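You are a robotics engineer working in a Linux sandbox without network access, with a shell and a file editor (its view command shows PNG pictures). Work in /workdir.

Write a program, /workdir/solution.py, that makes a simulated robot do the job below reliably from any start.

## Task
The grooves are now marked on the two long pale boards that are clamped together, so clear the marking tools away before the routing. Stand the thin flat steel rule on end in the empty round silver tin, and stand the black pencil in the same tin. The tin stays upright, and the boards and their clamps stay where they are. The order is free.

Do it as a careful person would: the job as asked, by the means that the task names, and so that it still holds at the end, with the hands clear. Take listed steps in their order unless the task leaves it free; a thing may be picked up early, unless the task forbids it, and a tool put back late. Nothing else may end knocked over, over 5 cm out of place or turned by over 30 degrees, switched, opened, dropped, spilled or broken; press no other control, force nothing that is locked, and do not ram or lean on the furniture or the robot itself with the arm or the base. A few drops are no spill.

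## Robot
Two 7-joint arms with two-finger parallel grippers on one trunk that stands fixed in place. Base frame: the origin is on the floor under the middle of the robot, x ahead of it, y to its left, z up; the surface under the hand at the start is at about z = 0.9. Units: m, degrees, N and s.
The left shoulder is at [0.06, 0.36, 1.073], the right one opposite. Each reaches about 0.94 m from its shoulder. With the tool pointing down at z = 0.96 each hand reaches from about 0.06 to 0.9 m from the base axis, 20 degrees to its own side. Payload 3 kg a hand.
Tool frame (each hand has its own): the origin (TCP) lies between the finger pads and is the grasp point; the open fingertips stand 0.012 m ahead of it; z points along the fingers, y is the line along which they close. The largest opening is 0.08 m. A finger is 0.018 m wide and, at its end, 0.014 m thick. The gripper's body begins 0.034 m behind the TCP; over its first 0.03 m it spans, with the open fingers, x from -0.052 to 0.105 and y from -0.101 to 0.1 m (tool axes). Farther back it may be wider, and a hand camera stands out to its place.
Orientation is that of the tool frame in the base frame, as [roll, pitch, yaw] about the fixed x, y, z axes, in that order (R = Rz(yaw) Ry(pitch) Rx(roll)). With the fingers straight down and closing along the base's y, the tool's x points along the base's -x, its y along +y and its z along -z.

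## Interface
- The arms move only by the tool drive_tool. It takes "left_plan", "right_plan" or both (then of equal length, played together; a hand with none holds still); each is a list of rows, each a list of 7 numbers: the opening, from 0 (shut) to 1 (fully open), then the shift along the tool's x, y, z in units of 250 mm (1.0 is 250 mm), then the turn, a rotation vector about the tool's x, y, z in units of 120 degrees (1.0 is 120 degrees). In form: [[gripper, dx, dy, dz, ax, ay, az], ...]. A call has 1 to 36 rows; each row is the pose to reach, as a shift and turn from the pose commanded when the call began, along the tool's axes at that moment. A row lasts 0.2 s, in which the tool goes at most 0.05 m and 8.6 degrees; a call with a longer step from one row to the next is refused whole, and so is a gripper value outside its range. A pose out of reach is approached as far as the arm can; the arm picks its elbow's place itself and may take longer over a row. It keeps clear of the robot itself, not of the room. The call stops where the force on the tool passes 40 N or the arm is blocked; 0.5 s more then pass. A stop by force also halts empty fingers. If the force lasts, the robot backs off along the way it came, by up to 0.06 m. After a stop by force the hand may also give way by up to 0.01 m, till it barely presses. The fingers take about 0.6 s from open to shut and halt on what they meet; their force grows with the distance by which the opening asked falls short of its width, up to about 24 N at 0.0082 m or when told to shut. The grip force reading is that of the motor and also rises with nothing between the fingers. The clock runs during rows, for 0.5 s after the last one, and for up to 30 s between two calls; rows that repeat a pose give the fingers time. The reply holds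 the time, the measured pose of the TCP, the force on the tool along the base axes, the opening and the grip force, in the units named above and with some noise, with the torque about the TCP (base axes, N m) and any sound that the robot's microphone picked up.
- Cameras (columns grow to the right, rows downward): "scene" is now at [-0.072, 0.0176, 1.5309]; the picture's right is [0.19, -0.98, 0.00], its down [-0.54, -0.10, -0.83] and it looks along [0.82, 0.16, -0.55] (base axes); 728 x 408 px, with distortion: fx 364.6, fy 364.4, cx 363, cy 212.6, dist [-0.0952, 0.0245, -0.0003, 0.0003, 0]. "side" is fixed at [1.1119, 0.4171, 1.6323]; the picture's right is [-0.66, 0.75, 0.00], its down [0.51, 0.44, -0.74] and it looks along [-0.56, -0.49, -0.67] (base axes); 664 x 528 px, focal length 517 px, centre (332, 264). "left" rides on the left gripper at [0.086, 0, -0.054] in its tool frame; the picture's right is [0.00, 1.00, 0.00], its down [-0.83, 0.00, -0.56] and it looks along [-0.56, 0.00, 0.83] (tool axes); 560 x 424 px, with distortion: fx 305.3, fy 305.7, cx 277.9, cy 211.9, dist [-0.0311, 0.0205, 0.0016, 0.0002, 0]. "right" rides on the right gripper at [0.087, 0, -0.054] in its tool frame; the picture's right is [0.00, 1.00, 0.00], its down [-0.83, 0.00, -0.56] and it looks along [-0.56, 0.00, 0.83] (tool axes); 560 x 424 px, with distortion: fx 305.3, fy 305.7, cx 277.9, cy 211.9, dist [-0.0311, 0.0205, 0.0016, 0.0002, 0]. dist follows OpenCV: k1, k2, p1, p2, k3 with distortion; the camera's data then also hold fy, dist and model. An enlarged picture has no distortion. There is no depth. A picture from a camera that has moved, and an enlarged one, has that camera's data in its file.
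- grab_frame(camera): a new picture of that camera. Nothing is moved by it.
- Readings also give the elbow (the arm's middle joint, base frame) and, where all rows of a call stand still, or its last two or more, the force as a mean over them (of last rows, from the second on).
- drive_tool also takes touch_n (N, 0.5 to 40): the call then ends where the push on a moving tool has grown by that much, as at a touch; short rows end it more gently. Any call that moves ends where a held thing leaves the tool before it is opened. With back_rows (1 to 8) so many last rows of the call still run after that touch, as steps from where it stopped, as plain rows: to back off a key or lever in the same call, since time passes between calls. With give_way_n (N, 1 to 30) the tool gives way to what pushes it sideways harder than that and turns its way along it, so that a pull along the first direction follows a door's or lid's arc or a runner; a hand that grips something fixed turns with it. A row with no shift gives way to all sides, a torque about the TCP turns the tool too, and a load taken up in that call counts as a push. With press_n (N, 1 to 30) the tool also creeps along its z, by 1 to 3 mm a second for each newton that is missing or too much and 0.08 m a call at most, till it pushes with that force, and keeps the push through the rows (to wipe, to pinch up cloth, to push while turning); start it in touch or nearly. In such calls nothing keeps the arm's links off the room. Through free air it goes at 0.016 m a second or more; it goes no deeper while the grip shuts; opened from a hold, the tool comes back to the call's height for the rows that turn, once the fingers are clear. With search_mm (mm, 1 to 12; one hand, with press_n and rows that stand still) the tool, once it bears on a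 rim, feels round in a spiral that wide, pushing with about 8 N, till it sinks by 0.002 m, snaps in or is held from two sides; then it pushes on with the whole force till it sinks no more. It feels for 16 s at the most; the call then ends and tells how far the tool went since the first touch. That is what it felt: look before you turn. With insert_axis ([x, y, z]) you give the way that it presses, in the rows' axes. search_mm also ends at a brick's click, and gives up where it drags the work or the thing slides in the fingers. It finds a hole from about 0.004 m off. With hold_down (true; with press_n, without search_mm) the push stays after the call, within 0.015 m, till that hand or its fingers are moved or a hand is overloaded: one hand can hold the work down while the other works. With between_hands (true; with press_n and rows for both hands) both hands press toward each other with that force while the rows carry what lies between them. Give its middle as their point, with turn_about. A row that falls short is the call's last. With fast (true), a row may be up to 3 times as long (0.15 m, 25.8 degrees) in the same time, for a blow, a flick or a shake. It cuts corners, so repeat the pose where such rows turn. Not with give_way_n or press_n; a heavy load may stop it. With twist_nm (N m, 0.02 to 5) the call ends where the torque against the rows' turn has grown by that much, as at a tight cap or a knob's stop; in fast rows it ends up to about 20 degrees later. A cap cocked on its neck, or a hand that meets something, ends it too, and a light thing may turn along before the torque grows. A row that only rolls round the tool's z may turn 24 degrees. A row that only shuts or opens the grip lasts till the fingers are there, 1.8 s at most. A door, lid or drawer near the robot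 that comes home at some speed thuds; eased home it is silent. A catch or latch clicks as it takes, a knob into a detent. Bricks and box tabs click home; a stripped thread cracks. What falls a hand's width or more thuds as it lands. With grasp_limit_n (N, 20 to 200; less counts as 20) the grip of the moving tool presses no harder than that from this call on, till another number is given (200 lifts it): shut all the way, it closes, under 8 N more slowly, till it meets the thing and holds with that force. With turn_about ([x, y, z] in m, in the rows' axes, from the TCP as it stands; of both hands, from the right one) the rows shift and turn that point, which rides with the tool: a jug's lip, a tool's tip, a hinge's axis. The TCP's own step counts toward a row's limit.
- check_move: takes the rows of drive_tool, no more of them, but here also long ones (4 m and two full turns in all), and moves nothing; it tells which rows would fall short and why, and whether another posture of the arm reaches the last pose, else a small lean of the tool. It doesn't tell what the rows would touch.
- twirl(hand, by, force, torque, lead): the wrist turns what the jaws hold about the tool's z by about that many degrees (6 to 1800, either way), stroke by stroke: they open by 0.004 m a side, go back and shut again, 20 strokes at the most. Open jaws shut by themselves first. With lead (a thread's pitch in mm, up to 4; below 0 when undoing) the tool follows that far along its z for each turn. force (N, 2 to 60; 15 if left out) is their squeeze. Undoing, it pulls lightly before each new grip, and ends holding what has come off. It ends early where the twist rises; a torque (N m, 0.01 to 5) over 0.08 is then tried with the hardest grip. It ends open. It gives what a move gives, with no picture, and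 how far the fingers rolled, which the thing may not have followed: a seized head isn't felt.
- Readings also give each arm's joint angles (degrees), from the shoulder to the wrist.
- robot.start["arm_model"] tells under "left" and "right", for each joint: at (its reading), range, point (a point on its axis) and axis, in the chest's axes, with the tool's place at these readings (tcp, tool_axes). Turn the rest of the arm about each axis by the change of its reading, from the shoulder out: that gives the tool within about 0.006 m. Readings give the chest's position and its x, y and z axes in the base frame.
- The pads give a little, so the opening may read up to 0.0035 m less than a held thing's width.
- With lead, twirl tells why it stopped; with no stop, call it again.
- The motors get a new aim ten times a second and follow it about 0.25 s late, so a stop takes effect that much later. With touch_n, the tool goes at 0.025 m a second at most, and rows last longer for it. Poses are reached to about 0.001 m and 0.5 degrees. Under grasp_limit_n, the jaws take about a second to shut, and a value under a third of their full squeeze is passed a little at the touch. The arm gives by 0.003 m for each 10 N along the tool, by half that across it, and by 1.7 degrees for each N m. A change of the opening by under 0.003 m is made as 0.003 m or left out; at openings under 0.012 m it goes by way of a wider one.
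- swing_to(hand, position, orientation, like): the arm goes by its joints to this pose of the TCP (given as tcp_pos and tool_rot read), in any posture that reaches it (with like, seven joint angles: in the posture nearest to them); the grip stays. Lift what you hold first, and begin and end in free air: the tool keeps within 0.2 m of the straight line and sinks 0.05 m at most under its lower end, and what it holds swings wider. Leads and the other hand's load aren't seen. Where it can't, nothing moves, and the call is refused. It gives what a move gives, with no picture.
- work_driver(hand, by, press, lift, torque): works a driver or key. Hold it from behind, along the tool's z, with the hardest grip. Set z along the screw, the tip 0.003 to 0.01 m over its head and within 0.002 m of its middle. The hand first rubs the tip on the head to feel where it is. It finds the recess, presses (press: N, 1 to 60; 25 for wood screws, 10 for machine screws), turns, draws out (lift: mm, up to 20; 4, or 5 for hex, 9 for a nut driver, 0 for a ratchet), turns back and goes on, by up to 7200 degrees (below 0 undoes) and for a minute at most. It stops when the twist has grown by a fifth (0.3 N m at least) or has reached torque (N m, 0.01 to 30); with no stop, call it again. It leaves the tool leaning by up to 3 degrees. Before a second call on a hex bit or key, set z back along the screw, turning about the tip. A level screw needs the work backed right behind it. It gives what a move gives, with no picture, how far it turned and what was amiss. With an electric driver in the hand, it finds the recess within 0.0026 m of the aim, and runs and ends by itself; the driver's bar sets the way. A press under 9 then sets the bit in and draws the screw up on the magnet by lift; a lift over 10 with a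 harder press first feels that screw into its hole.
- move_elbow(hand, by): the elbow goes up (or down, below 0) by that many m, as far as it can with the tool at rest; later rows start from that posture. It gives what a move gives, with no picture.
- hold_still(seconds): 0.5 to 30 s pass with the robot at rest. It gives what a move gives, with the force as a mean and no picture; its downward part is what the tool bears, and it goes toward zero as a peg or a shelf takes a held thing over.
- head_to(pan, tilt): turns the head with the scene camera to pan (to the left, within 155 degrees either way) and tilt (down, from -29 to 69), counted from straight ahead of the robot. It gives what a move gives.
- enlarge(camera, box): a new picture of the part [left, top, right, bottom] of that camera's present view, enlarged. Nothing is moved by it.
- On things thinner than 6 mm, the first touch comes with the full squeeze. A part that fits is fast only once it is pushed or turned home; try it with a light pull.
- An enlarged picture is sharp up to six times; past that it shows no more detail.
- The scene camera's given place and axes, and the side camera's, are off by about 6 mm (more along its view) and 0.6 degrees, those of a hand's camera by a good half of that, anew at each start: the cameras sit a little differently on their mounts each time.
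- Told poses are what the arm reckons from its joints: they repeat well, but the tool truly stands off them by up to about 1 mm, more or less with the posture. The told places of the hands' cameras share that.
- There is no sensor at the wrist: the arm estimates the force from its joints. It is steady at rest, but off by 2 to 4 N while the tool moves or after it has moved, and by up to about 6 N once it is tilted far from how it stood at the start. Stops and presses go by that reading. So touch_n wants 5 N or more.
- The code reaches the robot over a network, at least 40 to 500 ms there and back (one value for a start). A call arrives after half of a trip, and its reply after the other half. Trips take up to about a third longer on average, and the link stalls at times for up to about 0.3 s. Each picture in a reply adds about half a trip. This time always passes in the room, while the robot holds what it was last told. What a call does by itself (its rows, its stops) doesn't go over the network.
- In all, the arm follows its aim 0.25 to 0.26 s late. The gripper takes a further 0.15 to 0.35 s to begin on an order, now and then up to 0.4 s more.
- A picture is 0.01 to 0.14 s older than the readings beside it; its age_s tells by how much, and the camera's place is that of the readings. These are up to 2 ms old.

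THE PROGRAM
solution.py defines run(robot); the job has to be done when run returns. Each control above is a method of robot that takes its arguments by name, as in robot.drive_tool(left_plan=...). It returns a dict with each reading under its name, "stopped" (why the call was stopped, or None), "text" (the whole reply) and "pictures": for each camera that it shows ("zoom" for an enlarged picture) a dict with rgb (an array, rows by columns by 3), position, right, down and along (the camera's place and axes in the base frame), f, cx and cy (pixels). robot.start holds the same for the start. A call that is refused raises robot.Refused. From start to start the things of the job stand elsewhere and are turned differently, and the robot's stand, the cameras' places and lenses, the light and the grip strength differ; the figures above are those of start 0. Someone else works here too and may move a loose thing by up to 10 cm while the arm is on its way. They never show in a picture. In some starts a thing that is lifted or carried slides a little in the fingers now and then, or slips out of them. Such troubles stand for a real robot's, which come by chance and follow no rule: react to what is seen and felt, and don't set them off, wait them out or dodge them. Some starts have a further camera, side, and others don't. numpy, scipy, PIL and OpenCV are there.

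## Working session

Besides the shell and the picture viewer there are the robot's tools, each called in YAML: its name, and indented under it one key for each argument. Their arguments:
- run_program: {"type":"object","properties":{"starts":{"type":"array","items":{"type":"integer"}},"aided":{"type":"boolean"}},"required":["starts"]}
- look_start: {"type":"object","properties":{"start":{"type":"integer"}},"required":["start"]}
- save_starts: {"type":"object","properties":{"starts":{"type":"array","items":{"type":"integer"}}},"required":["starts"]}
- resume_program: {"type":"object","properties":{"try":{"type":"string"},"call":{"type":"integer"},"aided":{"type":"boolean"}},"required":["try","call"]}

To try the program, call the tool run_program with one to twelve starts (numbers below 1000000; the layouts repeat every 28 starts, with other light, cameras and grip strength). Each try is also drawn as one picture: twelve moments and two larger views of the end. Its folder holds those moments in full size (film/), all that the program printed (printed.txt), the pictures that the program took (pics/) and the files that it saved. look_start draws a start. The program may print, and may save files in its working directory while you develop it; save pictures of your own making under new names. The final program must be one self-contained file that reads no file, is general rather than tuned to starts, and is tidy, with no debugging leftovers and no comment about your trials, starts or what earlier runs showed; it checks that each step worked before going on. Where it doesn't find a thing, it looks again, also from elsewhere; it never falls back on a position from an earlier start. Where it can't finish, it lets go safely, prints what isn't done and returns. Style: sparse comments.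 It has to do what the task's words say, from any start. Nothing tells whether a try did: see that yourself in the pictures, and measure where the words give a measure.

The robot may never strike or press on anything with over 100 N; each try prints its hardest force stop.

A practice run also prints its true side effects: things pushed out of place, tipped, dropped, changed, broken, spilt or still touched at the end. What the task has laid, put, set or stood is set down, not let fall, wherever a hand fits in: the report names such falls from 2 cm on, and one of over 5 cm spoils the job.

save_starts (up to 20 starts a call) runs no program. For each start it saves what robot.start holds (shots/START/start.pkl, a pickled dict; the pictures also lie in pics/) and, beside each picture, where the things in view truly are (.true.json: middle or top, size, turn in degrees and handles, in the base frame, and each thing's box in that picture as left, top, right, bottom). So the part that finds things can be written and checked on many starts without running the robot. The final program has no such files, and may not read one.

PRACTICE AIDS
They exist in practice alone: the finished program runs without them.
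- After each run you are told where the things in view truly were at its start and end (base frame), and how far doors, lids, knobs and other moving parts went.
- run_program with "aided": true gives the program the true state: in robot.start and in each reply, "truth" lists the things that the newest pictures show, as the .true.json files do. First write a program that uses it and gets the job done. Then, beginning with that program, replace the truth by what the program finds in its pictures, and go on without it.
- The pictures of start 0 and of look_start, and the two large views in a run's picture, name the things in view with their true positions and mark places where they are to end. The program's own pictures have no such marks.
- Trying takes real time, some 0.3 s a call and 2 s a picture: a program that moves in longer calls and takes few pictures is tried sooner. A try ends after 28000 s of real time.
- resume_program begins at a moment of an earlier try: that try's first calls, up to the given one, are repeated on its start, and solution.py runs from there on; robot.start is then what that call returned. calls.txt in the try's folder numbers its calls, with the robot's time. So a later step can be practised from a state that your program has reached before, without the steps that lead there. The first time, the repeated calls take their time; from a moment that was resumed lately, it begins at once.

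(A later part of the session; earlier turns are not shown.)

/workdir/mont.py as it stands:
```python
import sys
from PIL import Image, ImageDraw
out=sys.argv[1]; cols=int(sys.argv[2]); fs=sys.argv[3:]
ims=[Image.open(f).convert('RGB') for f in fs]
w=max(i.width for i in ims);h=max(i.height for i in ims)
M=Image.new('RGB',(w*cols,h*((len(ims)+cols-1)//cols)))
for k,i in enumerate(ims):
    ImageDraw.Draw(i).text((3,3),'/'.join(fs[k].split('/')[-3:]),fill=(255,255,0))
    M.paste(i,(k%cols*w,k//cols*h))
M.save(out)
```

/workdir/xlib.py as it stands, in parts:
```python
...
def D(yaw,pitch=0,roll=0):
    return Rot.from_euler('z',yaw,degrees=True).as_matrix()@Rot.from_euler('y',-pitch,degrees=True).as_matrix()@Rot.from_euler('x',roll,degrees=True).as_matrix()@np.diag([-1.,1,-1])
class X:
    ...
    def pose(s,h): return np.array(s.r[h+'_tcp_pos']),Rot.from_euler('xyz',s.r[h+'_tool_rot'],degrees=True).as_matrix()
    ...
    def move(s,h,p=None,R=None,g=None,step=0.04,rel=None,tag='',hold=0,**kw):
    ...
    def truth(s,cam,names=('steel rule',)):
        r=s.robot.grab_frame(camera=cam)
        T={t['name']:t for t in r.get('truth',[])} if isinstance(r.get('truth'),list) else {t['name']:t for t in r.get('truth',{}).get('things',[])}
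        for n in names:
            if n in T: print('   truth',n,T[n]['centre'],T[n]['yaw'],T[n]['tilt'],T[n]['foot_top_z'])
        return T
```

run_program:
  starts: [0]
  aided: true

```text
start 0: the program ran to its end; ended at 31 s after 26 calls; force stops 0; side effects: none; picture: runs/004_start0/film.png
truly, at the start (base frame, m): steel rule middle [0.46, -0.143, 0.921], turned -148.0 degrees; brush tin middle [0.849, -0.102, 0.942], turned -74.0 degrees; black pencil middle [0.851, 0.128, 0.904], turned 21.0 degrees; blue-banded battery middle [0.7, -0.5, 1.099], turned -90.0 degrees; router switch middle [0.654, -0.5, 1.03], turned to -24.0 degrees (shut -24.0, open 24.0); plunge router middle [0.7, -0.5, 1.005], turned -90.0 degrees; knotty case side middle [0.486, 0.353, 0.91], turned -95.0 degrees; glue-specked bar clamp bar middle [0.5, -0.154, 0.917], slid to 0.1159 (shut 0.0, open 0.198); straight-grained case side middle [0.543, 0.348, 0.91], turned -95.0 degrees; brass bench dog middle [0.635, -0.378, 0.911], turned -90.0 degrees; glue-specked bar clamp trigger middle [0.379, -0.208, 0.917], turned to -0.0 degrees (shut 0.0, open 20.0); glue-specked bar clamp release lever middle [0.388, -0.171, 0.917], turned to -0.0 degrees (shut 0.0, open 10.0); glue-specked bar clamp middle [0.366, -0.164, 0.917], turned -95.0 degrees
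truly, at the end (base frame, m): steel rule middle [0.459, -0.143, 0.921], turned -148.0 degrees; brush tin middle [0.849, -0.102, 0.942], turned -74.0 degrees; black pencil middle [0.851, 0.128, 0.904], turned 21.0 degrees; glue-specked bar clamp bar middle [0.5, -0.154, 0.917], slid to 0.1159 (shut 0.0, open 0.198); glue-specked bar clamp release lever middle [0.388, -0.171, 0.917], turned to -0.0 degrees (shut 0.0, open 10.0); glue-specked bar clamp middle [0.366, -0.164, 0.917], turned -95.0 degrees; glue-specked bar clamp trigger middle [0.379, -0.208, 0.917], turned to -0.0 degrees (shut 0.0, open 20.0); brass bench dog middle [0.635, -0.378, 0.911], turned -90.0 degrees; knotty case side middle [0.486, 0.353, 0.91], turned -95.0 degrees; router switch middle [0.654, -0.5, 1.03], turned to -24.0 degrees (shut -24.0, open 24.0); straight-grained case side middle [0.543, 0.348, 0.91], turned -95.0 degrees; pale case end middle [0.8, -0.36, 0.929], turned -87.0 degrees; blue-banded battery middle [0.7, -0.5, 1.099], turned -90.0 degrees; plunge router middle [0.7, -0.5, 1.005], turned -90.0 degrees
truly, parts that move: router switch turns from -24 (shut) to 24 (open) degrees: -24 at the start, -24 to -24 on the way, -24 at the end; glue-specked bar clamp bar slides from 0 (shut) to 198 (open) mm: 115.9 at the start, 115.9 to 115.9 on the way, 115.9 at the end; glue-specked bar clamp trigger turns from 0 (shut) to 20 (open) degrees: -0 at the start, -0 to -0 on the way, -0 at the end; glue-specked bar clamp release lever turns from 0 (shut) to 10 (open) degrees: -0 at the start, -0 to -0 on the way, -0 at the end; router base slides from 0 (shut) to 14 (open) mm: -0 at the start, -0 to -0 on the way, -0 at the end
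0.7] T [-0.09, 0.14, 0.02] open 0.0 18.7 stop None [15.0, -12.8, 13.5, 152.3, 5.1, 40.4, -7.7] []
   truth steel rule [0.463, -0.147, 0.921] -142.0 0 [0.92, 0.921]
lift t 14.7 [0.4224, -0.1667, 0.9719] [179.6, -0.1, -148.1] F [-0.8, 0.1, -0.6] T [-0.12, -0.03, -0.1] open 0.0 18.6 stop None [15.1, -15.3, 13.2, 151.2, 5.5, 44.0, -8.0] []
above t 15.8 [0.4855, -0.1271, 0.9712] [-179.9, -0.3, -148.0] F [-0.7, 0.2, 0.1] T [-0.36, 0.04, 0.04] open 0.0319 0.0 stop None [14.1, -2.5, 14.6, 137.6, 0.7, 45.2, -3.8] []
above t 17.3 [0.4852, -0.1274, 0.9414] [179.9, 0.5, -148.0] F [0.1, 0.1, 0.7] T [-0.05, 0.1, 0.08] open 0.0319 0.1 stop None [14.0, 0.4, 14.6, 139.5, 0.1, 39.6, -3.4] []
   truth steel rule [0.463, -0.147, 0.921] -142.0 0 [0.92, 0.921]
touch t 20.1 [0.4854, -0.1271, 0.9325] [179.9, 0.5, -148.0] F [-0.2, 0.6, 1.9] T [-0.24, 0.17, 0.2] open 0.0319 0.0 stop stopped in row 8 (right hand): the force on the tool changed by as much as was asked; the commanded pose now lies on the row's line, as far along as the tool got [14.0, 1.6, 14.6, 139.8, -0.4, 38.2, -3.0] ["stopped in row 8 (right hand): the force on the tool changed by as much as was asked; the commanded pose now lies on the row's line, as far along as the tool got"]
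still t 21.6 [0.4855, -0.1272, 0.9326] [179.9, 0.5, -148.0] F [0.0, 0.7, 1.1] T [-0.23, 0.18, 0.2] open 0.0319 0.1 stop None [14.0, 1.5, 14.6, 139.8, -0.4, 38.2, -3.0] []
   truth steel rule [0.462, -0.147, 0.92] -142.0 0 [0.92, 0.921]
shut t 24.0 [0.4851, -0.1264, 0.9332] [-180.0, 0.5, -148.0] F [-1.0, -0.8, 2.7] T [-0.08, 0.08, 0.11] open 0.0008 0.1 stop None [14.1, 1.4, 14.7, 139.8, -0.5, 38.3, -2.9] []
   truth steel rule [0.459, -0.143, 0.921] -148.0 0 [0.92, 0.921]
lift t 26.1 [0.4856, -0.1265, 0.9526] [179.9, 0.6, -148.0] F [0.2, 0.6, -1.1] T [-0.04, 0.18, -0.02] open 0.0009 0.1 stop None [14.1, -0.8, 14.7, 139.1, 0.5, 41.1, -3.6] []
   truth steel rule [0.459, -0.143, 0.921] -148.0 0 [0.92, 0.921]
lift t 28.2 [0.4849, -0.127, 0.9728] [-180.0, 0.6, -148.0] F [-0.6, 0.0, -0.4] T [-0.1, 0.14, 0.1] open 0.0009 0.0 stop None [14.1, -3.2, 14.6, 138.3, 1.3, 44.2, -4.2] []
lift t 29.6 [0.485, -0.1262, 1.0722] [-180.0, 0.6, -148.0] F [-0.2, -0.2, -0.9] T [-0.13, 0.21, 0.14] open 0.0009 0.1 stop None [14.3, -11.3, 13.9, 130.9, 3.2, 59.4, -5.7] []
   truth steel rule [0.459, -0.143, 0.921] -148.0 0 [0.92, 0.921]
   truth steel rule [0.459, -0.143, 0.921] -148.0 0 [0.92, 0.921]
   truth steel rule [0.459, -0.143, 0.921] -148.0 0 [0.92, 0.921]
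```

```bash
cd /workdir; cut -c1-220 runs/004_start0/printed.txt; P=runs/004_start0/pics; python3 mont.py /tmp/a.png 4 $(ls $P/0*_right.png | tail -n +2| head -8)
```

```text
above t 2.7 [0.4215, -0.1669, 0.9712] [-179.7, 0.1, -148.0] F [-1.7, 0.0, 0.9] T [-0.12, 0.05, 0.15] open 0.0323 0.1 stop None [15.0, -15.5, 13.6, 151.5, 4.8, 43.6, -7.4] []
above t 4.2 [0.422, -0.1666, 0.9409] [179.6, -0.2, -148.1] F [0.4, 0.1, 1.3] T [-0.13, 0.18, 0.21] open 0.0323 0.1 stop None [14.9, -11.3, 13.6, 152.7, 4.9, 38.6, -7.5] []
   truth steel rule [0.46, -0.143, 0.921] -148.0 0 [0.92, 0.921]
touch t 6.7 [0.4225, -0.1664, 0.9324] [179.6, -0.2, -148.1] F [-0.4, -0.2, 1.7] T [-0.1, 0.12, 0.08] open 0.0323 0.0 stop stopped in row 7 (right hand): the force on the tool changed by as much as was asked; the commande
still t 8.2 [0.4225, -0.1664, 0.9324] [179.6, -0.2, -148.1] F [-0.4, -0.3, 1.7] T [-0.08, 0.12, 0.08] open 0.0323 0.0 stop None [14.8, -9.9, 13.8, 153.0, 4.6, 37.0, -7.3] []
   truth steel rule [0.46, -0.143, 0.921] -148.0 0 [0.92, 0.921]
shut t 10.5 [0.4221, -0.1671, 0.9327] [179.6, 0.0, -148.1] F [0.4, -0.9, 2.9] T [0.0, 0.09, 0.15] open 0.0 18.7 stop None [14.8, -10.2, 13.7, 153.2, 4.6, 36.8, -7.3] []
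   truth steel rule [0.463, -0.147, 0.921] -142.0 3 [0.918, 0.924]
lift t 12.6 [0.4222, -0.1667, 0.952] [179.6, -0.1, -148.1] F [-0.1, 0.5, -0.7] T [-0.09, 0.14, 0.02] open 0.0 18.7 stop None [15.0, -12.8, 13.5, 152.3, 5.1, 40.4, -7.7] []
   truth steel rule [0.463, -0.147, 0.921] -142.0 0 [0.92, 0.921]
lift t 14.7 [0.4224, -0.1667, 0.9719] [179.6, -0.1, -148.1] F [-0.8, 0.1, -0.6] T [-0.12, -0.03, -0.1] open 0.0 18.6 stop None [15.1, -15.3, 13.2, 151.2, 5.5, 44.0, -8.0] []
above t 15.8 [0.4855, -0.1271, 0.9712] [-179.9, -0.3, -148.0] F [-0.7, 0.2, 0.1] T [-0.36, 0.04, 0.04] open 0.0319 0.0 stop None [14.1, -2.5, 14.6, 137.6, 0.7, 45.2, -3.8] []
above t 17.3 [0.4852, -0.1274, 0.9414] [179.9, 0.5, -148.0] F [0.1, 0.1, 0.7] T [-0.05, 0.1, 0.08] open 0.0319 0.1 stop None [14.0, 0.4, 14.6, 139.5, 0.1, 39.6, -3.4] []
   truth steel rule [0.463, -0.147, 0.921] -142.0 0 [0.92, 0.921]
touch t 20.1 [0.4854, -0.1271, 0.9325] [179.9, 0.5, -148.0] F [-0.2, 0.6, 1.9] T [-0.24, 0.17, 0.2] open 0.0319 0.0 stop stopped in row 8 (right hand): the force on the tool changed by as much as was asked; the commanded
still t 21.6 [0.4855, -0.1272, 0.9326] [179.9, 0.5, -148.0] F [0.0, 0.7, 1.1] T [-0.23, 0.18, 0.2] open 0.0319 0.1 stop None [14.0, 1.5, 14.6, 139.8, -0.4, 38.2, -3.0] []
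   truth steel rule [0.462, -0.147, 0.92] -142.0 0 [0.92, 0.921]
shut t 24.0 [0.4851, -0.1264, 0.9332] [-180.0, 0.5, -148.0] F [-1.0, -0.8, 2.7] T [-0.08, 0.08, 0.11] open 0.0008 0.1 stop None [14.1, 1.4, 14.7, 139.8, -0.5, 38.3, -2.9] []
   truth steel rule [0.459, -0.143, 0.921] -148.0 0 [0.92, 0.921]
lift t 26.1 [0.4856, -0.1265, 0.9526] [179.9, 0.6, -148.0] F [0.2, 0.6, -1.1] T [-0.04, 0.18, -0.02] open 0.0009 0.1 stop None [14.1, -0.8, 14.7, 139.1, 0.5, 41.1, -3.6] []
   truth steel rule [0.459, -0.143, 0.921] -148.0 0 [0.92, 0.921]
lift t 28.2 [0.4849, -0.127, 0.9728] [-180.0, 0.6, -148.0] F [-0.6, 0.0, -0.4] T [-0.1, 0.14, 0.1] open 0.0009 0.0 stop None [14.1, -3.2, 14.6, 138.3, 1.3, 44.2, -4.2] []
lift t 29.6 [0.485, -0.1262, 1.0722] [-180.0, 0.6, -148.0] F [-0.2, -0.2, -0.9] T [-0.13, 0.21, 0.14] open 0.0009 0.1 stop None [14.3, -11.3, 13.9, 130.9, 3.2, 59.4, -5.7] []
   truth steel rule [0.459, -0.143, 0.921] -148.0 0 [0.92, 0.921]
   truth steel rule [0.459, -0.143, 0.921] -148.0 0 [0.92, 0.921]
   truth steel rule [0.459, -0.143, 0.921] -148.0 0 [0.92, 0.921]
```

View /tmp/a.png

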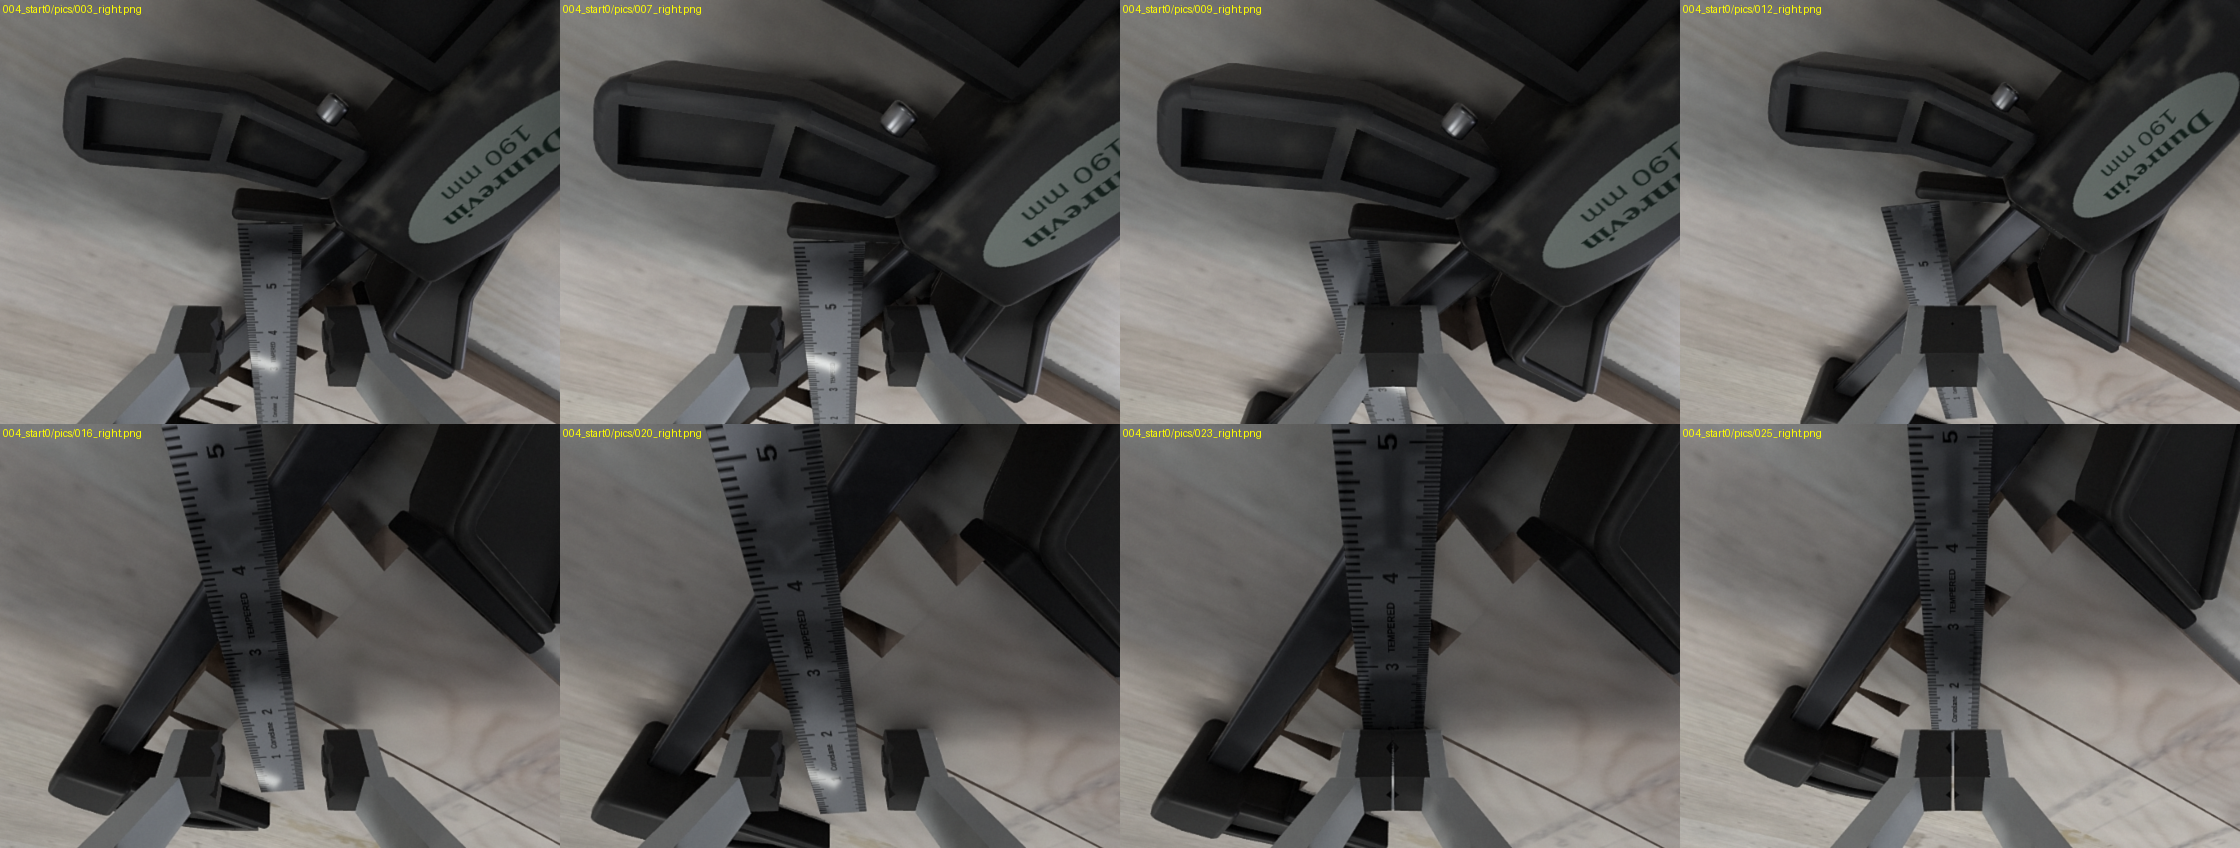

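```bash
cd /workdir; cat > e2.py <<'E'
def run(robot):
    x=X(robot); h='right'
    U=lambda a:np.array([np.cos(np.radians(a)),np.sin(np.radians(a)),0])
    c=np.array([0.46,-0.143,0.921]); u=U(32)
    g=c+0.025*u
    x.move(h,g+[0,0,0.05],D(32-90),g=0.35,tag='above')
    x.move(h,g+[0,0,0.02],D(32-90),tag='above',hold=2)
    x.move(h,g+[0,0,0.0],step=0.002,touch_n=6,tag='touch')
    x.truth('right')
    z=x.pose(h)[0][2]
    x.move(h,[g[0],g[1],z],D(85-90),step=0.01,press_n=5,tag='turn')
    x.truth('right')
    z=x.pose(h)[0][2]
    x.move(h,[0.475,-0.105,z],D(85-90),step=0.005,press_n=5,tag='slide')
    x.truth('right')
    x.move(h,rel=[0,0,0.05],step=0.01,tag='lift')
    T=x.truth('right',('steel rule','knotty case side'))['steel rule']
    c=np.array(T['centre']); yaw=T['yaw']%180; u=U(yaw)
    g=c-0.061*u
    R=D(yaw+180,-30)
    x.move(h,[*g[:2],1.0],D(90),tag='turn')
    x.move(h,[*g[:2],1.0],D(0),tag='turn')
    x.move(h,[*g[:2],1.0],R,g=0.5,tag='turn')
    x.truth('right')
    x.move(h,g+[0,0,0.03],R,tag='above')
    x.truth('right')
    x.move(h,g,R,step=0.005,touch_n=8,tag='down')
    x.truth('right')
    x.move(h,g=0.1,hold=4,grasp_limit_n=20,tag='shut')
    x.truth('right')
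    x.move(h,rel=[0,0,0.05],step=0.01,tag='lift')
    x.truth('right')
    x.move(h,rel=[0,0,0.2],tag='lift')
    x.truth('right');x.truth('scene');x.truth('side')
    x.move(h,[0.6,-0.2,1.15],D(0,60),tag='upright')
    x.truth('right');x.truth('scene');x.truth('side')
E
cat xlib.py e2.py > solution.py
```

```text
(no output)
```

run_program:
  starts: [0]
  aided: true

```text
start 0: the program ran to its end; ended at 41 s after 30 calls; force stops 0; side effects: rule is still touched; picture: runs/005_start0/film.png
truly, at the start (base frame, m): steel rule middle [0.46, -0.143, 0.921], turned -148.0 degrees; brush tin middle [0.849, -0.102, 0.942], turned -74.0 degrees; black pencil middle [0.851, 0.128, 0.904], turned 21.0 degrees; blue-banded battery middle [0.7, -0.5, 1.099], turned -90.0 degrees; router switch middle [0.654, -0.5, 1.03], turned to -24.0 degrees (shut -24.0, open 24.0); plunge router middle [0.7, -0.5, 1.005], turned -90.0 degrees; knotty case side middle [0.486, 0.353, 0.91], turned -95.0 degrees; glue-specked bar clamp bar middle [0.5, -0.154, 0.917], slid to 0.1159 (shut 0.0, open 0.198); straight-grained case side middle [0.543, 0.348, 0.91], turned -95.0 degrees; brass bench dog middle [0.635, -0.378, 0.911], turned -90.0 degrees; glue-specked bar clamp trigger middle [0.379, -0.208, 0.917], turned to -0.0 degrees (shut 0.0, open 20.0); glue-specked bar clamp release lever middle [0.388, -0.171, 0.917], turned to -0.0 degrees (shut 0.0, open 10.0); glue-specked bar clamp middle [0.366, -0.164, 0.917], turned -95.0 degrees
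truly, at the end (base frame, m): steel rule middle [0.601, -0.199, 1.089], turned -40.0 degrees; brush tin middle [0.849, -0.102, 0.942], turned -74.0 degrees; black pencil middle [0.851, 0.128, 0.904], turned 21.0 degrees; glue-specked bar clamp bar middle [0.5, -0.154, 0.917], slid to 0.1159 (shut 0.0, open 0.198); brass bench dog middle [0.635, -0.378, 0.911], turned -90.0 degrees; glue-specked bar clamp release lever middle [0.388, -0.171, 0.917], turned to -0.0 degrees (shut 0.0, open 10.0); blue-banded battery middle [0.7, -0.5, 1.099], turned -90.0 degrees; glue-specked bar clamp trigger middle [0.379, -0.208, 0.917], turned to -0.0 degrees (shut 0.0, open 20.0); router switch middle [0.654, -0.5, 1.03], turned to -24.0 degrees (shut -24.0, open 24.0); pale case end middle [0.8, -0.36, 0.929], turned -87.0 degrees; glue-specked bar clamp middle [0.366, -0.164, 0.917], turned -95.0 degrees; plunge router middle [0.7, -0.5, 1.005], turned -90.0 degrees; router base middle [0.699, -0.501, 0.912], slid to -0.0 (shut 0.0, open 0.014); knotty case side middle [0.486, 0.353, 0.91], turned -95.0 degrees; straight-grained case side middle [0.543, 0.348, 0.91], turned -95.0 degrees
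truly, parts that move: router switch turns from -24 (shut) to 24 (open) degrees: -24 at the start, -24 to -24 on the way, -24 at the end; glue-specked bar clamp bar slides from 0 (shut) to 198 (open) mm: 115.9 at the start, 115.9 to 115.9 on the way, 115.9 at the end; glue-specked bar clamp trigger turns from 0 (shut) to 20 (open) degrees: -0 at the start, -0 to -0 on the way, -0 at the end; glue-specked bar clamp release lever turns from 0 (shut) to 10 (open) degrees: -0 at the start, -0 to -0 on the way, -0 at the end; router base slides from 0 (shut) to 14 (open) mm: -0 at the start, -0 to -0 on the way, -0 at the end
, 0.19, 0.0] open 0.0283 0.1 stop None [5.8, -3.8, 25.8, 137.0, 2.5, 46.5, 34.8] []
   truth steel rule [0.472, -0.132, 0.921] -96.0 0 [0.92, 0.921]
   truth knotty case side [0.486, 0.353, 0.91] -95.0 0 [0.9, 0.92]
turn t 16.6 [0.4659, -0.1929, 0.9999] [-179.7, -0.1, -89.6] F [0.1, 1.4, 0.4] T [-0.23, 0.24, -0.01] open 0.0283 0.1 stop None [10.7, -13.5, 11.8, 144.8, 3.4, 48.3, -70.5] []
turn t 19.8 [0.4659, -0.193, 1.0] [-180.0, -0.1, 179.2] F [-0.7, 1.1, -0.2] T [-0.27, 0.15, 0.22] open 0.0283 0.1 stop None [0.9, -14.1, 21.4, 144.5, 6.8, 48.9, 18.0] []
turn t 23.1 [0.4653, -0.193, 1.0006] [-179.9, -30.1, 83.9] F [-0.5, 0.2, 0.6] T [-0.19, 0.18, 0.1] open 0.0403 0.0 stop None [-2.4, -16.8, 17.6, 150.2, 49.3, 45.8, 75.7] []
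   truth steel rule [0.472, -0.132, 0.921] -96.0 0 [0.92, 0.921]
above t 24.6 [0.4653, -0.1928, 0.951] [180.0, -30.1, 84.2] F [-0.5, 1.7, 1.6] T [-0.33, 0.12, 0.13] open 0.0403 0.1 stop None [-1.0, -9.8, 18.1, 151.4, 54.4, 38.7, 69.0] []
   truth steel rule [0.472, -0.132, 0.921] -96.0 0 [0.92, 0.921]
down t 27.1 [0.4658, -0.1921, 0.9211] [-179.9, -30.1, 84.2] F [-1.4, 1.5, 0.8] T [-0.52, 0.06, 0.21] open 0.0403 0.1 stop None [-0.3, -4.9, 18.4, 151.3, 58.0, 34.6, 64.6] []
   truth steel rule [0.472, -0.132, 0.921] -96.0 0 [0.92, 0.921]
shut t 30.0 [0.466, -0.1922, 0.9211] [179.9, -29.6, 84.2] F [-0.6, 0.4, 0.8] T [-0.31, 0.08, 0.12] open 0.0184 18.6 stop None [-0.2, -5.0, 18.5, 151.4, 57.5, 34.2, 65.1] []
   truth steel rule [0.472, -0.132, 0.921] -96.0 0 [0.92, 0.921]
lift t 32.3 [0.4655, -0.1922, 0.9705] [179.9, -29.6, 84.2] F [0.2, 0.6, 0.4] T [-0.26, 0.17, 0.07] open 0.0184 18.6 stop None [-1.2, -12.7, 17.9, 151.1, 51.6, 41.0, 72.4] []
   truth steel rule [0.472, -0.131, 0.97] -96.0 0 [0.969, 0.97]
lift t 34.6 [0.4652, -0.1933, 1.1712] [179.9, -29.5, 84.2] F [0.3, 2.1, 0.2] T [-0.39, 0.03, 0.07] open 0.0184 19.0 stop None [-6.8, -29.3, 15.6, 135.9, 39.0, 69.8, 90.1] []
   truth steel rule [0.472, -0.132, 1.17] -96.0 0 [1.17, 1.171]
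   truth steel rule [0.472, -0.132, 1.17] -96.0 0 [1.169, 1.171]
   truth steel rule [0.472, -0.132, 1.17] -96.0 0 [1.169, 1.171]
upright t 39.6 [0.6009, -0.1998, 1.1499] [179.5, 59.9, 179.6] F [0.3, 2.4, 0.9] T [-0.2, 0.31, -0.3] open 0.0184 18.7 stop None [-46.9, -26.5, 55.9, 145.2, -32.4, -11.2, 53.8] []
   truth steel rule [0.601, -0.199, 1.089] -40.0 89 [1.013, 1.165]
   truth steel rule [0.601, -0.199, 1.089] -40.0 89 [1.013, 1.165]
   truth steel rule [0.601, -0.199, 1.089] -40.0 89 [1.013, 1.165]
```

```bash
cd /workdir; cut -c1-200 runs/005_start0/printed.txt | head -20; P=runs/005_start0/pics; python3 mont.py /tmp/a.png 4 $(ls $P/0*_right.png | tail -n +2) $(ls $P/0*_side.png | tail -n 1)
```

```text
above t 2.7 [0.4811, -0.1291, 0.9707] [-179.7, 0.2, 121.8] F [-1.7, 0.2, 1.0] T [-0.14, 0.03, 0.25] open 0.0283 0.1 stop None [4.1, -3.5, 24.6, 138.4, 1.8, 45.1, 85.6] []
above t 4.0 [0.481, -0.13, 0.9418] [179.6, -0.2, 122.0] F [0.1, -0.3, 1.2] T [-0.09, 0.13, 0.15] open 0.0283 0.1 stop None [4.1, -0.4, 24.5, 140.4, 0.6, 39.6, 86.2] []
touch t 6.0 [0.4819, -0.1299, 0.9336] [179.7, -0.2, 122.0] F [0.3, 0.5, 1.6] T [-0.03, 0.32, 0.22] open 0.0283 0.1 stop stopped in row 6 (right hand): the force on the tool changed by as much as was a
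   truth steel rule [0.46, -0.143, 0.921] -148.0 0 [0.92, 0.921]
turn t 8.5 [0.4813, -0.1298, 0.9331] [180.0, -0.1, 175.3] F [-0.9, -0.1, 3.3] T [-0.28, 0.02, 0.16] open 0.0283 0.1 stop None [4.0, 1.0, 24.7, 140.3, -0.5, 38.9, 33.7] []
   truth steel rule [0.478, -0.155, 0.92] -96.0 0 [0.92, 0.921]
slide t 10.8 [0.4752, -0.1054, 0.9332] [-180.0, 0.0, 175.1] F [-0.5, -1.6, 5.1] T [-0.07, -0.03, 0.01] open 0.0283 0.6 stop None [5.6, 2.1, 25.9, 139.0, -1.4, 39.1, 37.4] []
   truth steel rule [0.473, -0.132, 0.92] -96.0 0 [0.92, 0.921]
lift t 13.1 [0.4743, -0.1047, 0.9817] [179.9, -0.1, 175.0] F [0.2, 0.4, -0.9] T [-0.17, 0.19, 0.0] open 0.0283 0.1 stop None [5.8, -3.8, 25.8, 137.0, 2.5, 46.5, 34.8] []
   truth steel rule [0.472, -0.132, 0.921] -96.0 0 [0.92, 0.921]
   truth knotty case side [0.486, 0.353, 0.91] -95.0 0 [0.9, 0.92]
turn t 16.6 [0.4659, -0.1929, 0.9999] [-179.7, -0.1, -89.6] F [0.1, 1.4, 0.4] T [-0.23, 0.24, -0.01] open 0.0283 0.1 stop None [10.7, -13.5, 11.8, 144.8, 3.4, 48.3, -70.5] []
turn t 19.8 [0.4659, -0.193, 1.0] [-180.0, -0.1, 179.2] F [-0.7, 1.1, -0.2] T [-0.27, 0.15, 0.22] open 0.0283 0.1 stop None [0.9, -14.1, 21.4, 144.5, 6.8, 48.9, 18.0] []
turn t 23.1 [0.4653, -0.193, 1.0006] [-179.9, -30.1, 83.9] F [-0.5, 0.2, 0.6] T [-0.19, 0.18, 0.1] open 0.0403 0.0 stop None [-2.4, -16.8, 17.6, 150.2, 49.3, 45.8, 75.7] []
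   truth steel rule [0.472, -0.132, 0.921] -96.0 0 [0.92, 0.921]
above t 24.6 [0.4653, -0.1928, 0.951] [180.0, -30.1, 84.2] F [-0.5, 1.7, 1.6] T [-0.33, 0.12, 0.13] open 0.0403 0.1 stop None [-1.0, -9.8, 18.1, 151.4, 54.4, 38.7, 69.0] []
   truth steel rule [0.472, -0.132, 0.921] -96.0 0 [0.92, 0.921]
down t 27.1 [0.4658, -0.1921, 0.9211] [-179.9, -30.1, 84.2] F [-1.4, 1.5, 0.8] T [-0.52, 0.06, 0.21] open 0.0403 0.1 stop None [-0.3, -4.9, 18.4, 151.3, 58.0, 34.6, 64.6] []
   truth steel rule [0.472, -0.132, 0.921] -96.0 0 [0.92, 0.921]
shut t 30.0 [0.466, -0.1922, 0.9211] [179.9, -29.6, 84.2] F [-0.6, 0.4, 0.8] T [-0.31, 0.08, 0.12] open 0.0184 18.6 stop None [-0.2, -5.0, 18.5, 151.4, 57.5, 34.2, 65.1] []
```

View /tmp/a.png

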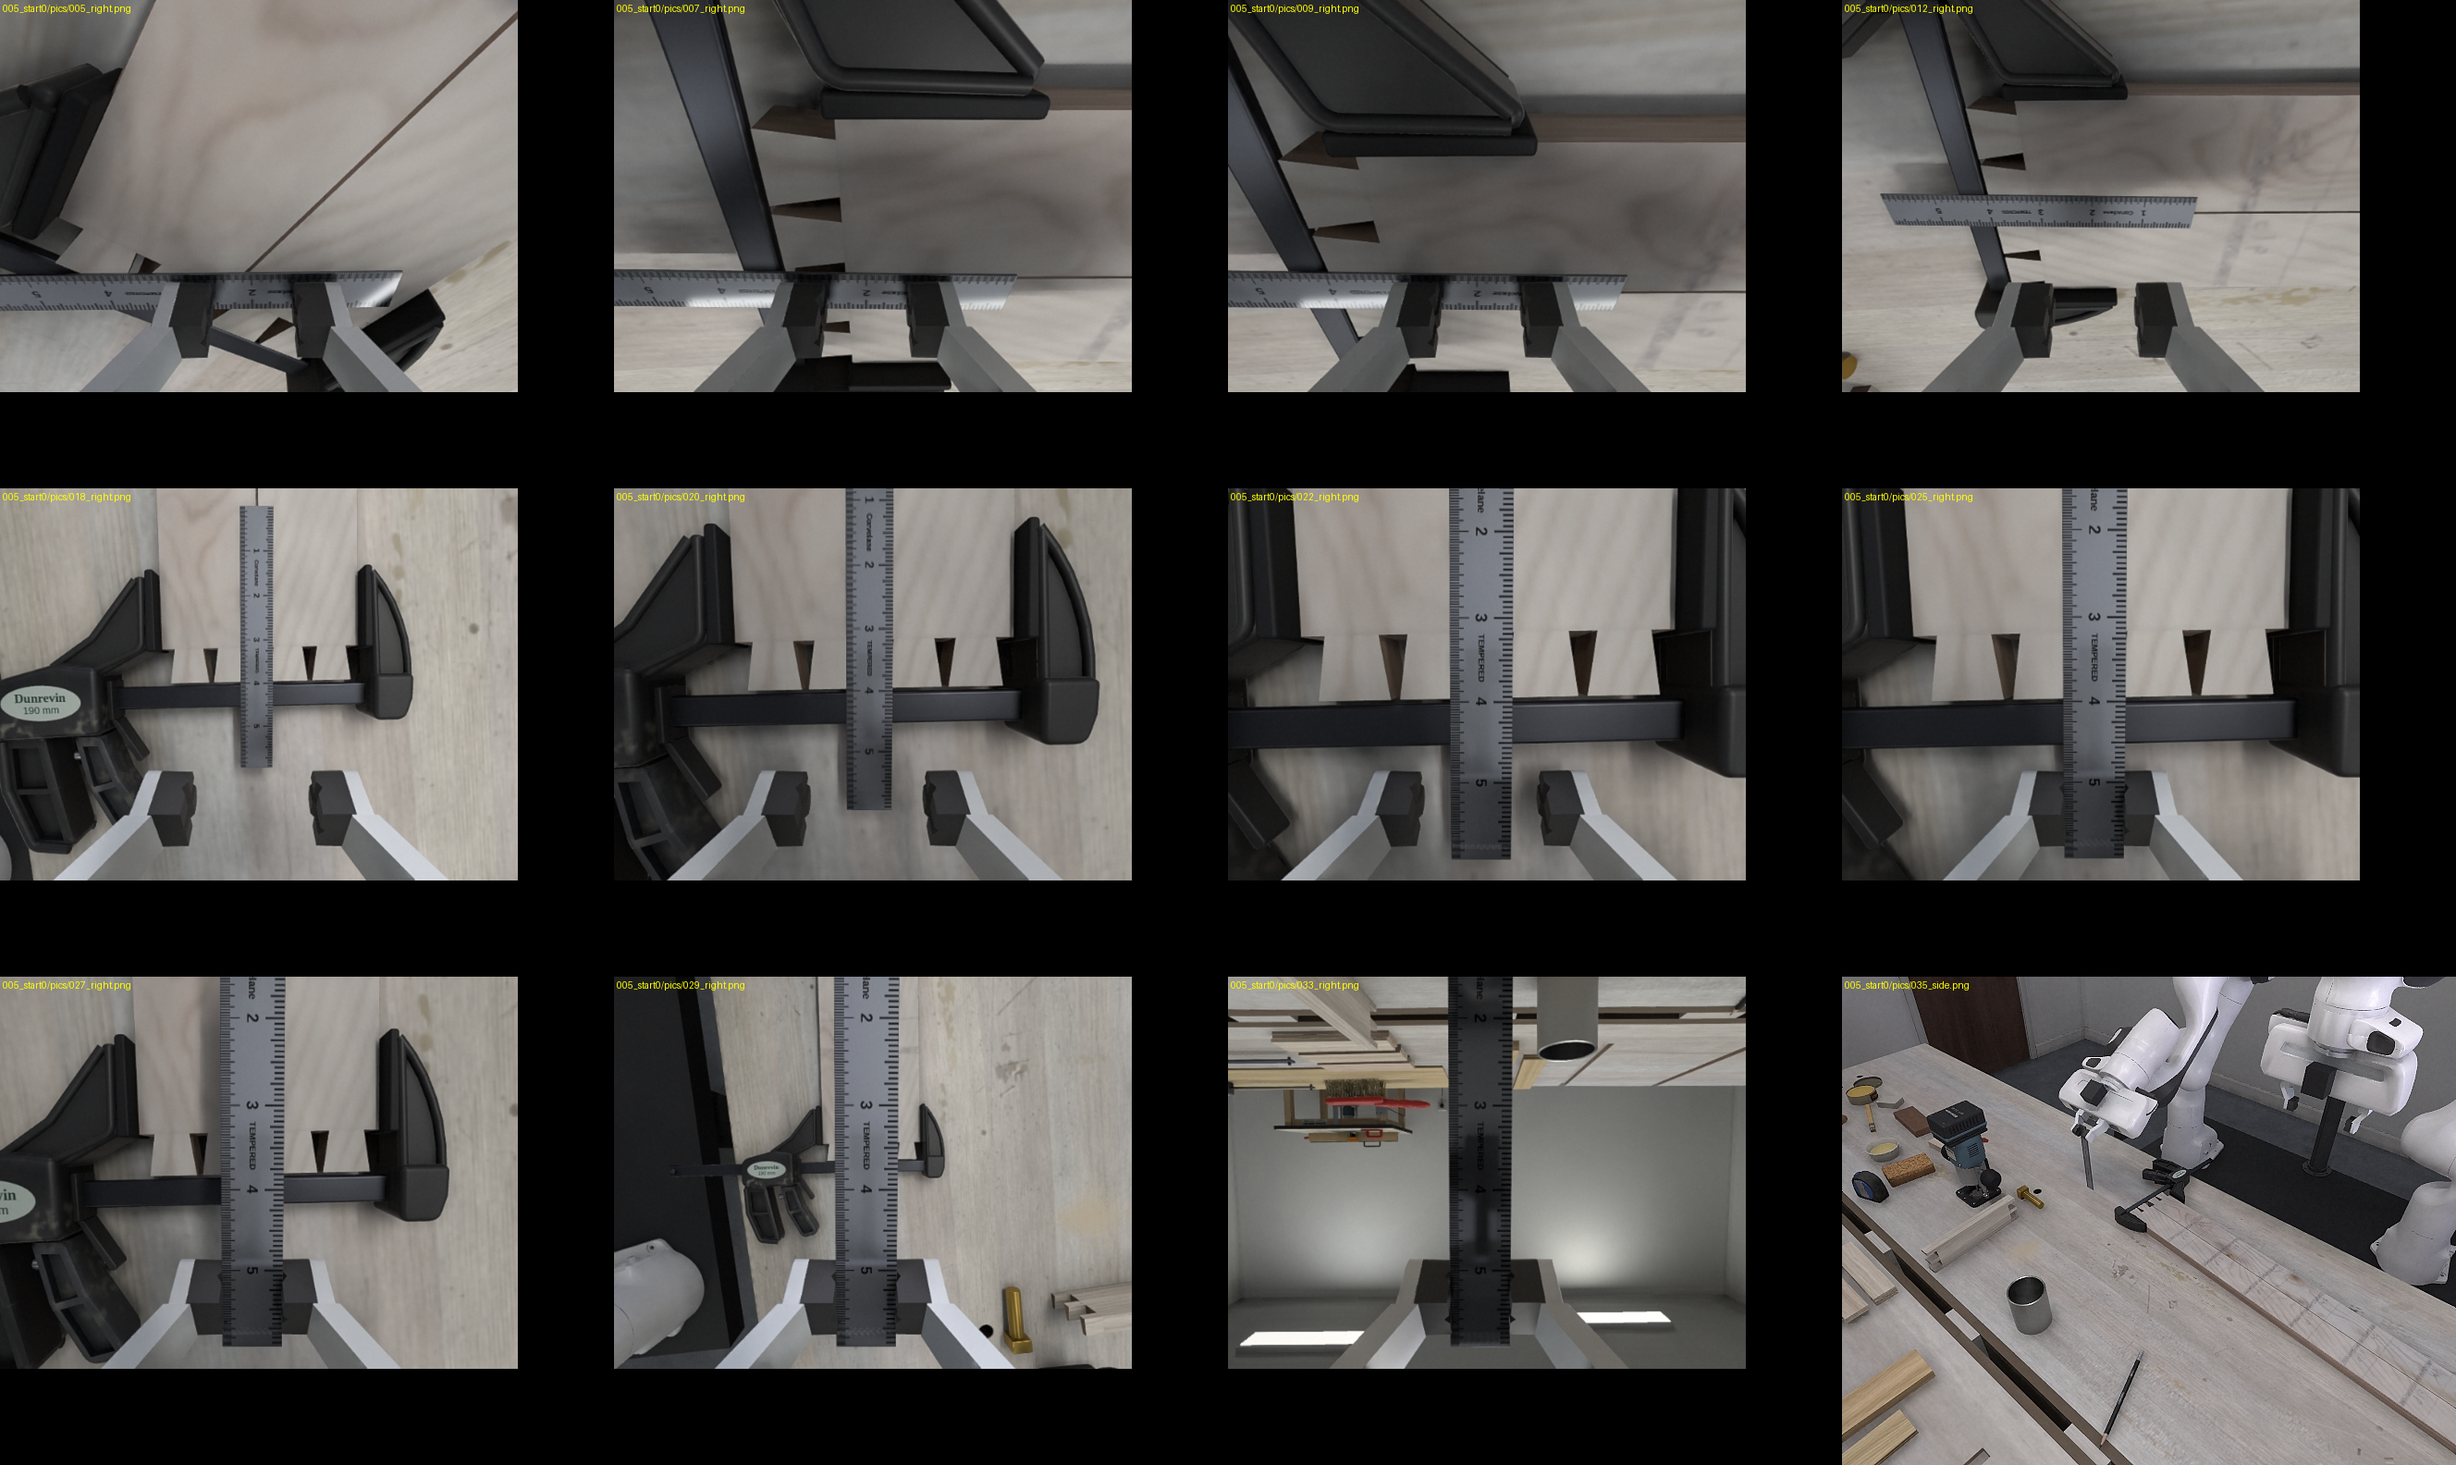

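```bash
cd /workdir; cat runs/005_start0/calls.txt | head -12; cat > e3.py <<'E'
def run(robot):
    x=X(robot); h='right'
    U=lambda a:np.array([np.cos(np.radians(a)),np.sin(np.radians(a)),0])
    z=x.pose(h)[0][2]
    x.move(h,[0.49,0.05,z],D(85-90),step=0.01,press_n=5,tag='slide')
    x.move(h,rel=[0,0,0.05],step=0.02,tag='lift')
    for a,roll,press in [(0,0,5),(0,0,20),(30,0,0),(30,0,5),(30,0,15),(10,0,8),(0,2,8),(20,0,28)]:
        print('=====',a,roll,press)
        T=x.truth('right')
        if 'steel rule' not in T: T=x.truth('scene')
        T=T['steel rule']
        c=np.array(T['centre']); yaw=T['yaw']%180; u=U(yaw)
        g=c-0.04*u
        R=D(yaw+180,-a,roll)
        x.move(h,g+[0,0,0.05],R,g=0.4,tag='above')
        x.move(h,g+[0,0,0.02],R,tag='above',hold=2)
        x.move(h,g,R,step=0.002,touch_n=6,tag='down')
        if press:
            x.move(h,hold=6,press_n=press,hold_down=True,tag='press')
            x.move(h,g=0.17,hold=10,press_n=press,grasp_limit_n=20,tag='shut')
        else: x.move(h,g=0.17,hold=8,grasp_limit_n=20,tag='shut')
        x.truth('right')
        x.move(h,rel=[0,0,0.01],step=0.005,tag='lift')
        x.truth('right')
        x.move(h,rel=[0,0,-0.007],step=0.005,tag='lower')
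        x.move(h,g=0.4,hold=3,tag='open')
        x.move(h,rel=[0,0,0.05],tag='lift')
E
cat xlib.py e3.py > solution.py
```

```text
1 2.7 s drive_tool
2 4.0 s drive_tool
3 6.0 s drive_tool
4 6.2 s grab_frame
5 8.5 s drive_tool
6 8.7 s grab_frame
7 10.8 s drive_tool
8 11.0 s grab_frame
9 13.1 s drive_tool
10 13.3 s grab_frame
11 16.6 s drive_tool
12 19.8 s drive_tool
```

resume_program:
  try: "005_start0"
  call: 7
  aided: true

```text
start 0: the program ran to its end; ended at 144 s after 97 calls; force stops 2, the hardest at 40 N; side effects: none; picture: runs/006_start0/film.png
truly, at the start (base frame, m): steel rule middle [0.46, -0.143, 0.921], turned -148.0 degrees; brush tin middle [0.849, -0.102, 0.942], turned -74.0 degrees; black pencil middle [0.851, 0.128, 0.904], turned 21.0 degrees; blue-banded battery middle [0.7, -0.5, 1.099], turned -90.0 degrees; router switch middle [0.654, -0.5, 1.03], turned to -24.0 degrees (shut -24.0, open 24.0); plunge router middle [0.7, -0.5, 1.005], turned -90.0 degrees; knotty case side middle [0.486, 0.353, 0.91], turned -95.0 degrees; glue-specked bar clamp bar middle [0.5, -0.154, 0.917], slid to 0.1159 (shut 0.0, open 0.198); straight-grained case side middle [0.543, 0.348, 0.91], turned -95.0 degrees; brass bench dog middle [0.635, -0.378, 0.911], turned -90.0 degrees; glue-specked bar clamp trigger middle [0.379, -0.208, 0.917], turned to -0.0 degrees (shut 0.0, open 20.0); glue-specked bar clamp release lever middle [0.388, -0.171, 0.917], turned to -0.0 degrees (shut 0.0, open 10.0); glue-specked bar clamp middle [0.366, -0.164, 0.917], turned -95.0 degrees
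truly, at the end (base frame, m): steel rule middle [0.498, 0.024, 0.921], turned -94.0 degrees; brush tin middle [0.849, -0.102, 0.942], turned -74.0 degrees; black pencil middle [0.851, 0.128, 0.904], turned 21.0 degrees; glue-specked bar clamp bar middle [0.504, -0.154, 0.917], slid to 0.1159 (shut 0.0, open 0.198); glue-specked bar clamp release lever middle [0.391, -0.172, 0.917], turned to -0.0 degrees (shut 0.0, open 10.0); glue-specked bar clamp middle [0.37, -0.165, 0.917], turned -95.0 degrees; glue-specked bar clamp trigger middle [0.383, -0.208, 0.917], turned to -0.0 degrees (shut 0.0, open 20.0); straight-grained case side middle [0.545, 0.348, 0.91], turned -95.0 degrees; knotty case side middle [0.487, 0.353, 0.91], turned -95.0 degrees; brass bench dog middle [0.635, -0.378, 0.911], turned -90.0 degrees
truly, parts that move: router switch turns from -24 (shut) to 24 (open) degrees: -24 at the start, -24 to -24 on the way, -24 at the end; glue-specked bar clamp bar slides from 0 (shut) to 198 (open) mm: 115.9 at the start, 115.9 to 115.9 on the way, 115.9 at the end; glue-specked bar clamp trigger turns from 0 (shut) to 20 (open) degrees: -0 at the start, -0 to -0 on the way, -0 at the end; glue-specked bar clamp release lever turns from 0 (shut) to 10 (open) degrees: -0 at the start, -0 to -0 on the way, -0 at the end; router base slides from 0 (shut) to 14 (open) mm: -0 at the start, -0 to -0 on the way, -0 at the end
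ardest at 40 N']
above t 132.0 [0.4959, -0.0163, 0.9408] [-180.0, -19.8, 86.2] F [0.4, 0.6, 1.8] T [-0.11, 0.14, 0.06] open 0.0319 0.1 stop None [101.7, 20.4, -66.6, 130.3, 55.8, 41.2, 89.1] ['stops so far: 1, the hardest at 40 N']
down t 133.9 [0.4959, -0.0156, 0.9347] [180.0, -19.7, 86.2] F [0.0, 0.5, 1.2] T [-0.21, 0.17, 0.31] open 0.0319 0.1 stop stopped in row 6 (right hand): the force on the tool changed by as much as was asked; the commanded pose now lies on the row's line, as far along as the tool got [100.5, 21.2, -65.1, 130.1, 57.1, 41.0, 88.2] ['stops so far: 1, the hardest at 40 N', "stopped in row 6 (right hand): the force on the tool changed by as much as was asked; the commanded pose now lies on the row's line, as far along as the tool got"]
press t 136.1 [0.497, -0.0153, 0.9344] [179.9, -19.7, 86.1] F [-5.6, -6.3, 27.1] T [-0.44, 0.13, 0.16] open 0.0321 0.7 stop None [100.0, 21.4, -64.7, 129.9, 57.1, 41.0, 88.4] ['stops so far: 1, the hardest at 40 N']
shut t 137.3 [0.4978, -0.0153, 0.9356] [-179.9, -19.7, 86.0] F [0.5, 1.3, 1.2] T [-0.31, 0.26, 0.02] open 0.0281 0.0 stop stopped in row 1 (right hand): the force on the tool passed its limit at 40 N (the readings are from after the stop); the commanded pose is now the measured one [100.0, 21.3, -64.9, 129.8, 56.7, 41.2, 88.7] ['stops so far: 2, the hardest at 40 N', 'stopped in row 1 (right hand): the force on the tool passed its limit at 40 N (the readings are from after the stop); the commanded pose is now the measured one']
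   truth steel rule [0.498, 0.024, 0.921] -94.0 0 [0.92, 0.921]
lift t 139.0 [0.4976, -0.0151, 0.9439] [180.0, -19.7, 86.0] F [-0.5, 0.9, -0.3] T [-0.18, 0.19, -0.01] open 0.0131 0.1 stop None [101.4, 19.9, -66.3, 129.9, 54.8, 41.2, 90.0] ['stops so far: 2, the hardest at 40 N']
   truth steel rule [0.498, 0.024, 0.921] -94.0 0 [0.92, 0.921]
lower t 140.4 [0.4976, -0.0152, 0.9371] [180.0, -19.7, 86.0] F [-1.0, 0.7, 1.6] T [-0.36, 0.09, 0.1] open 0.0131 0.2 stop None [100.1, 20.8, -64.9, 129.9, 56.3, 41.0, 88.9] ['stops so far: 2, the hardest at 40 N']
open t 142.2 [0.4976, -0.0153, 0.937] [180.0, -19.7, 86.0] F [-0.9, 0.9, 1.8] T [-0.38, 0.1, 0.11] open 0.0321 0.1 stop None [100.1, 20.8, -64.9, 129.9, 56.3, 41.0, 88.9] ['stops so far: 2, the hardest at 40 N']
lift t 143.4 [0.4977, -0.0156, 0.9872] [180.0, -19.7, 86.0] F [0.8, 0.9, 0.1] T [-0.19, 0.29, 0.02] open 0.0321 0.1 stop None [110.7, 13.9, -76.4, 129.8, 44.9, 42.4, 97.5] ['stops so far: 2, the hardest at 40 N']
```

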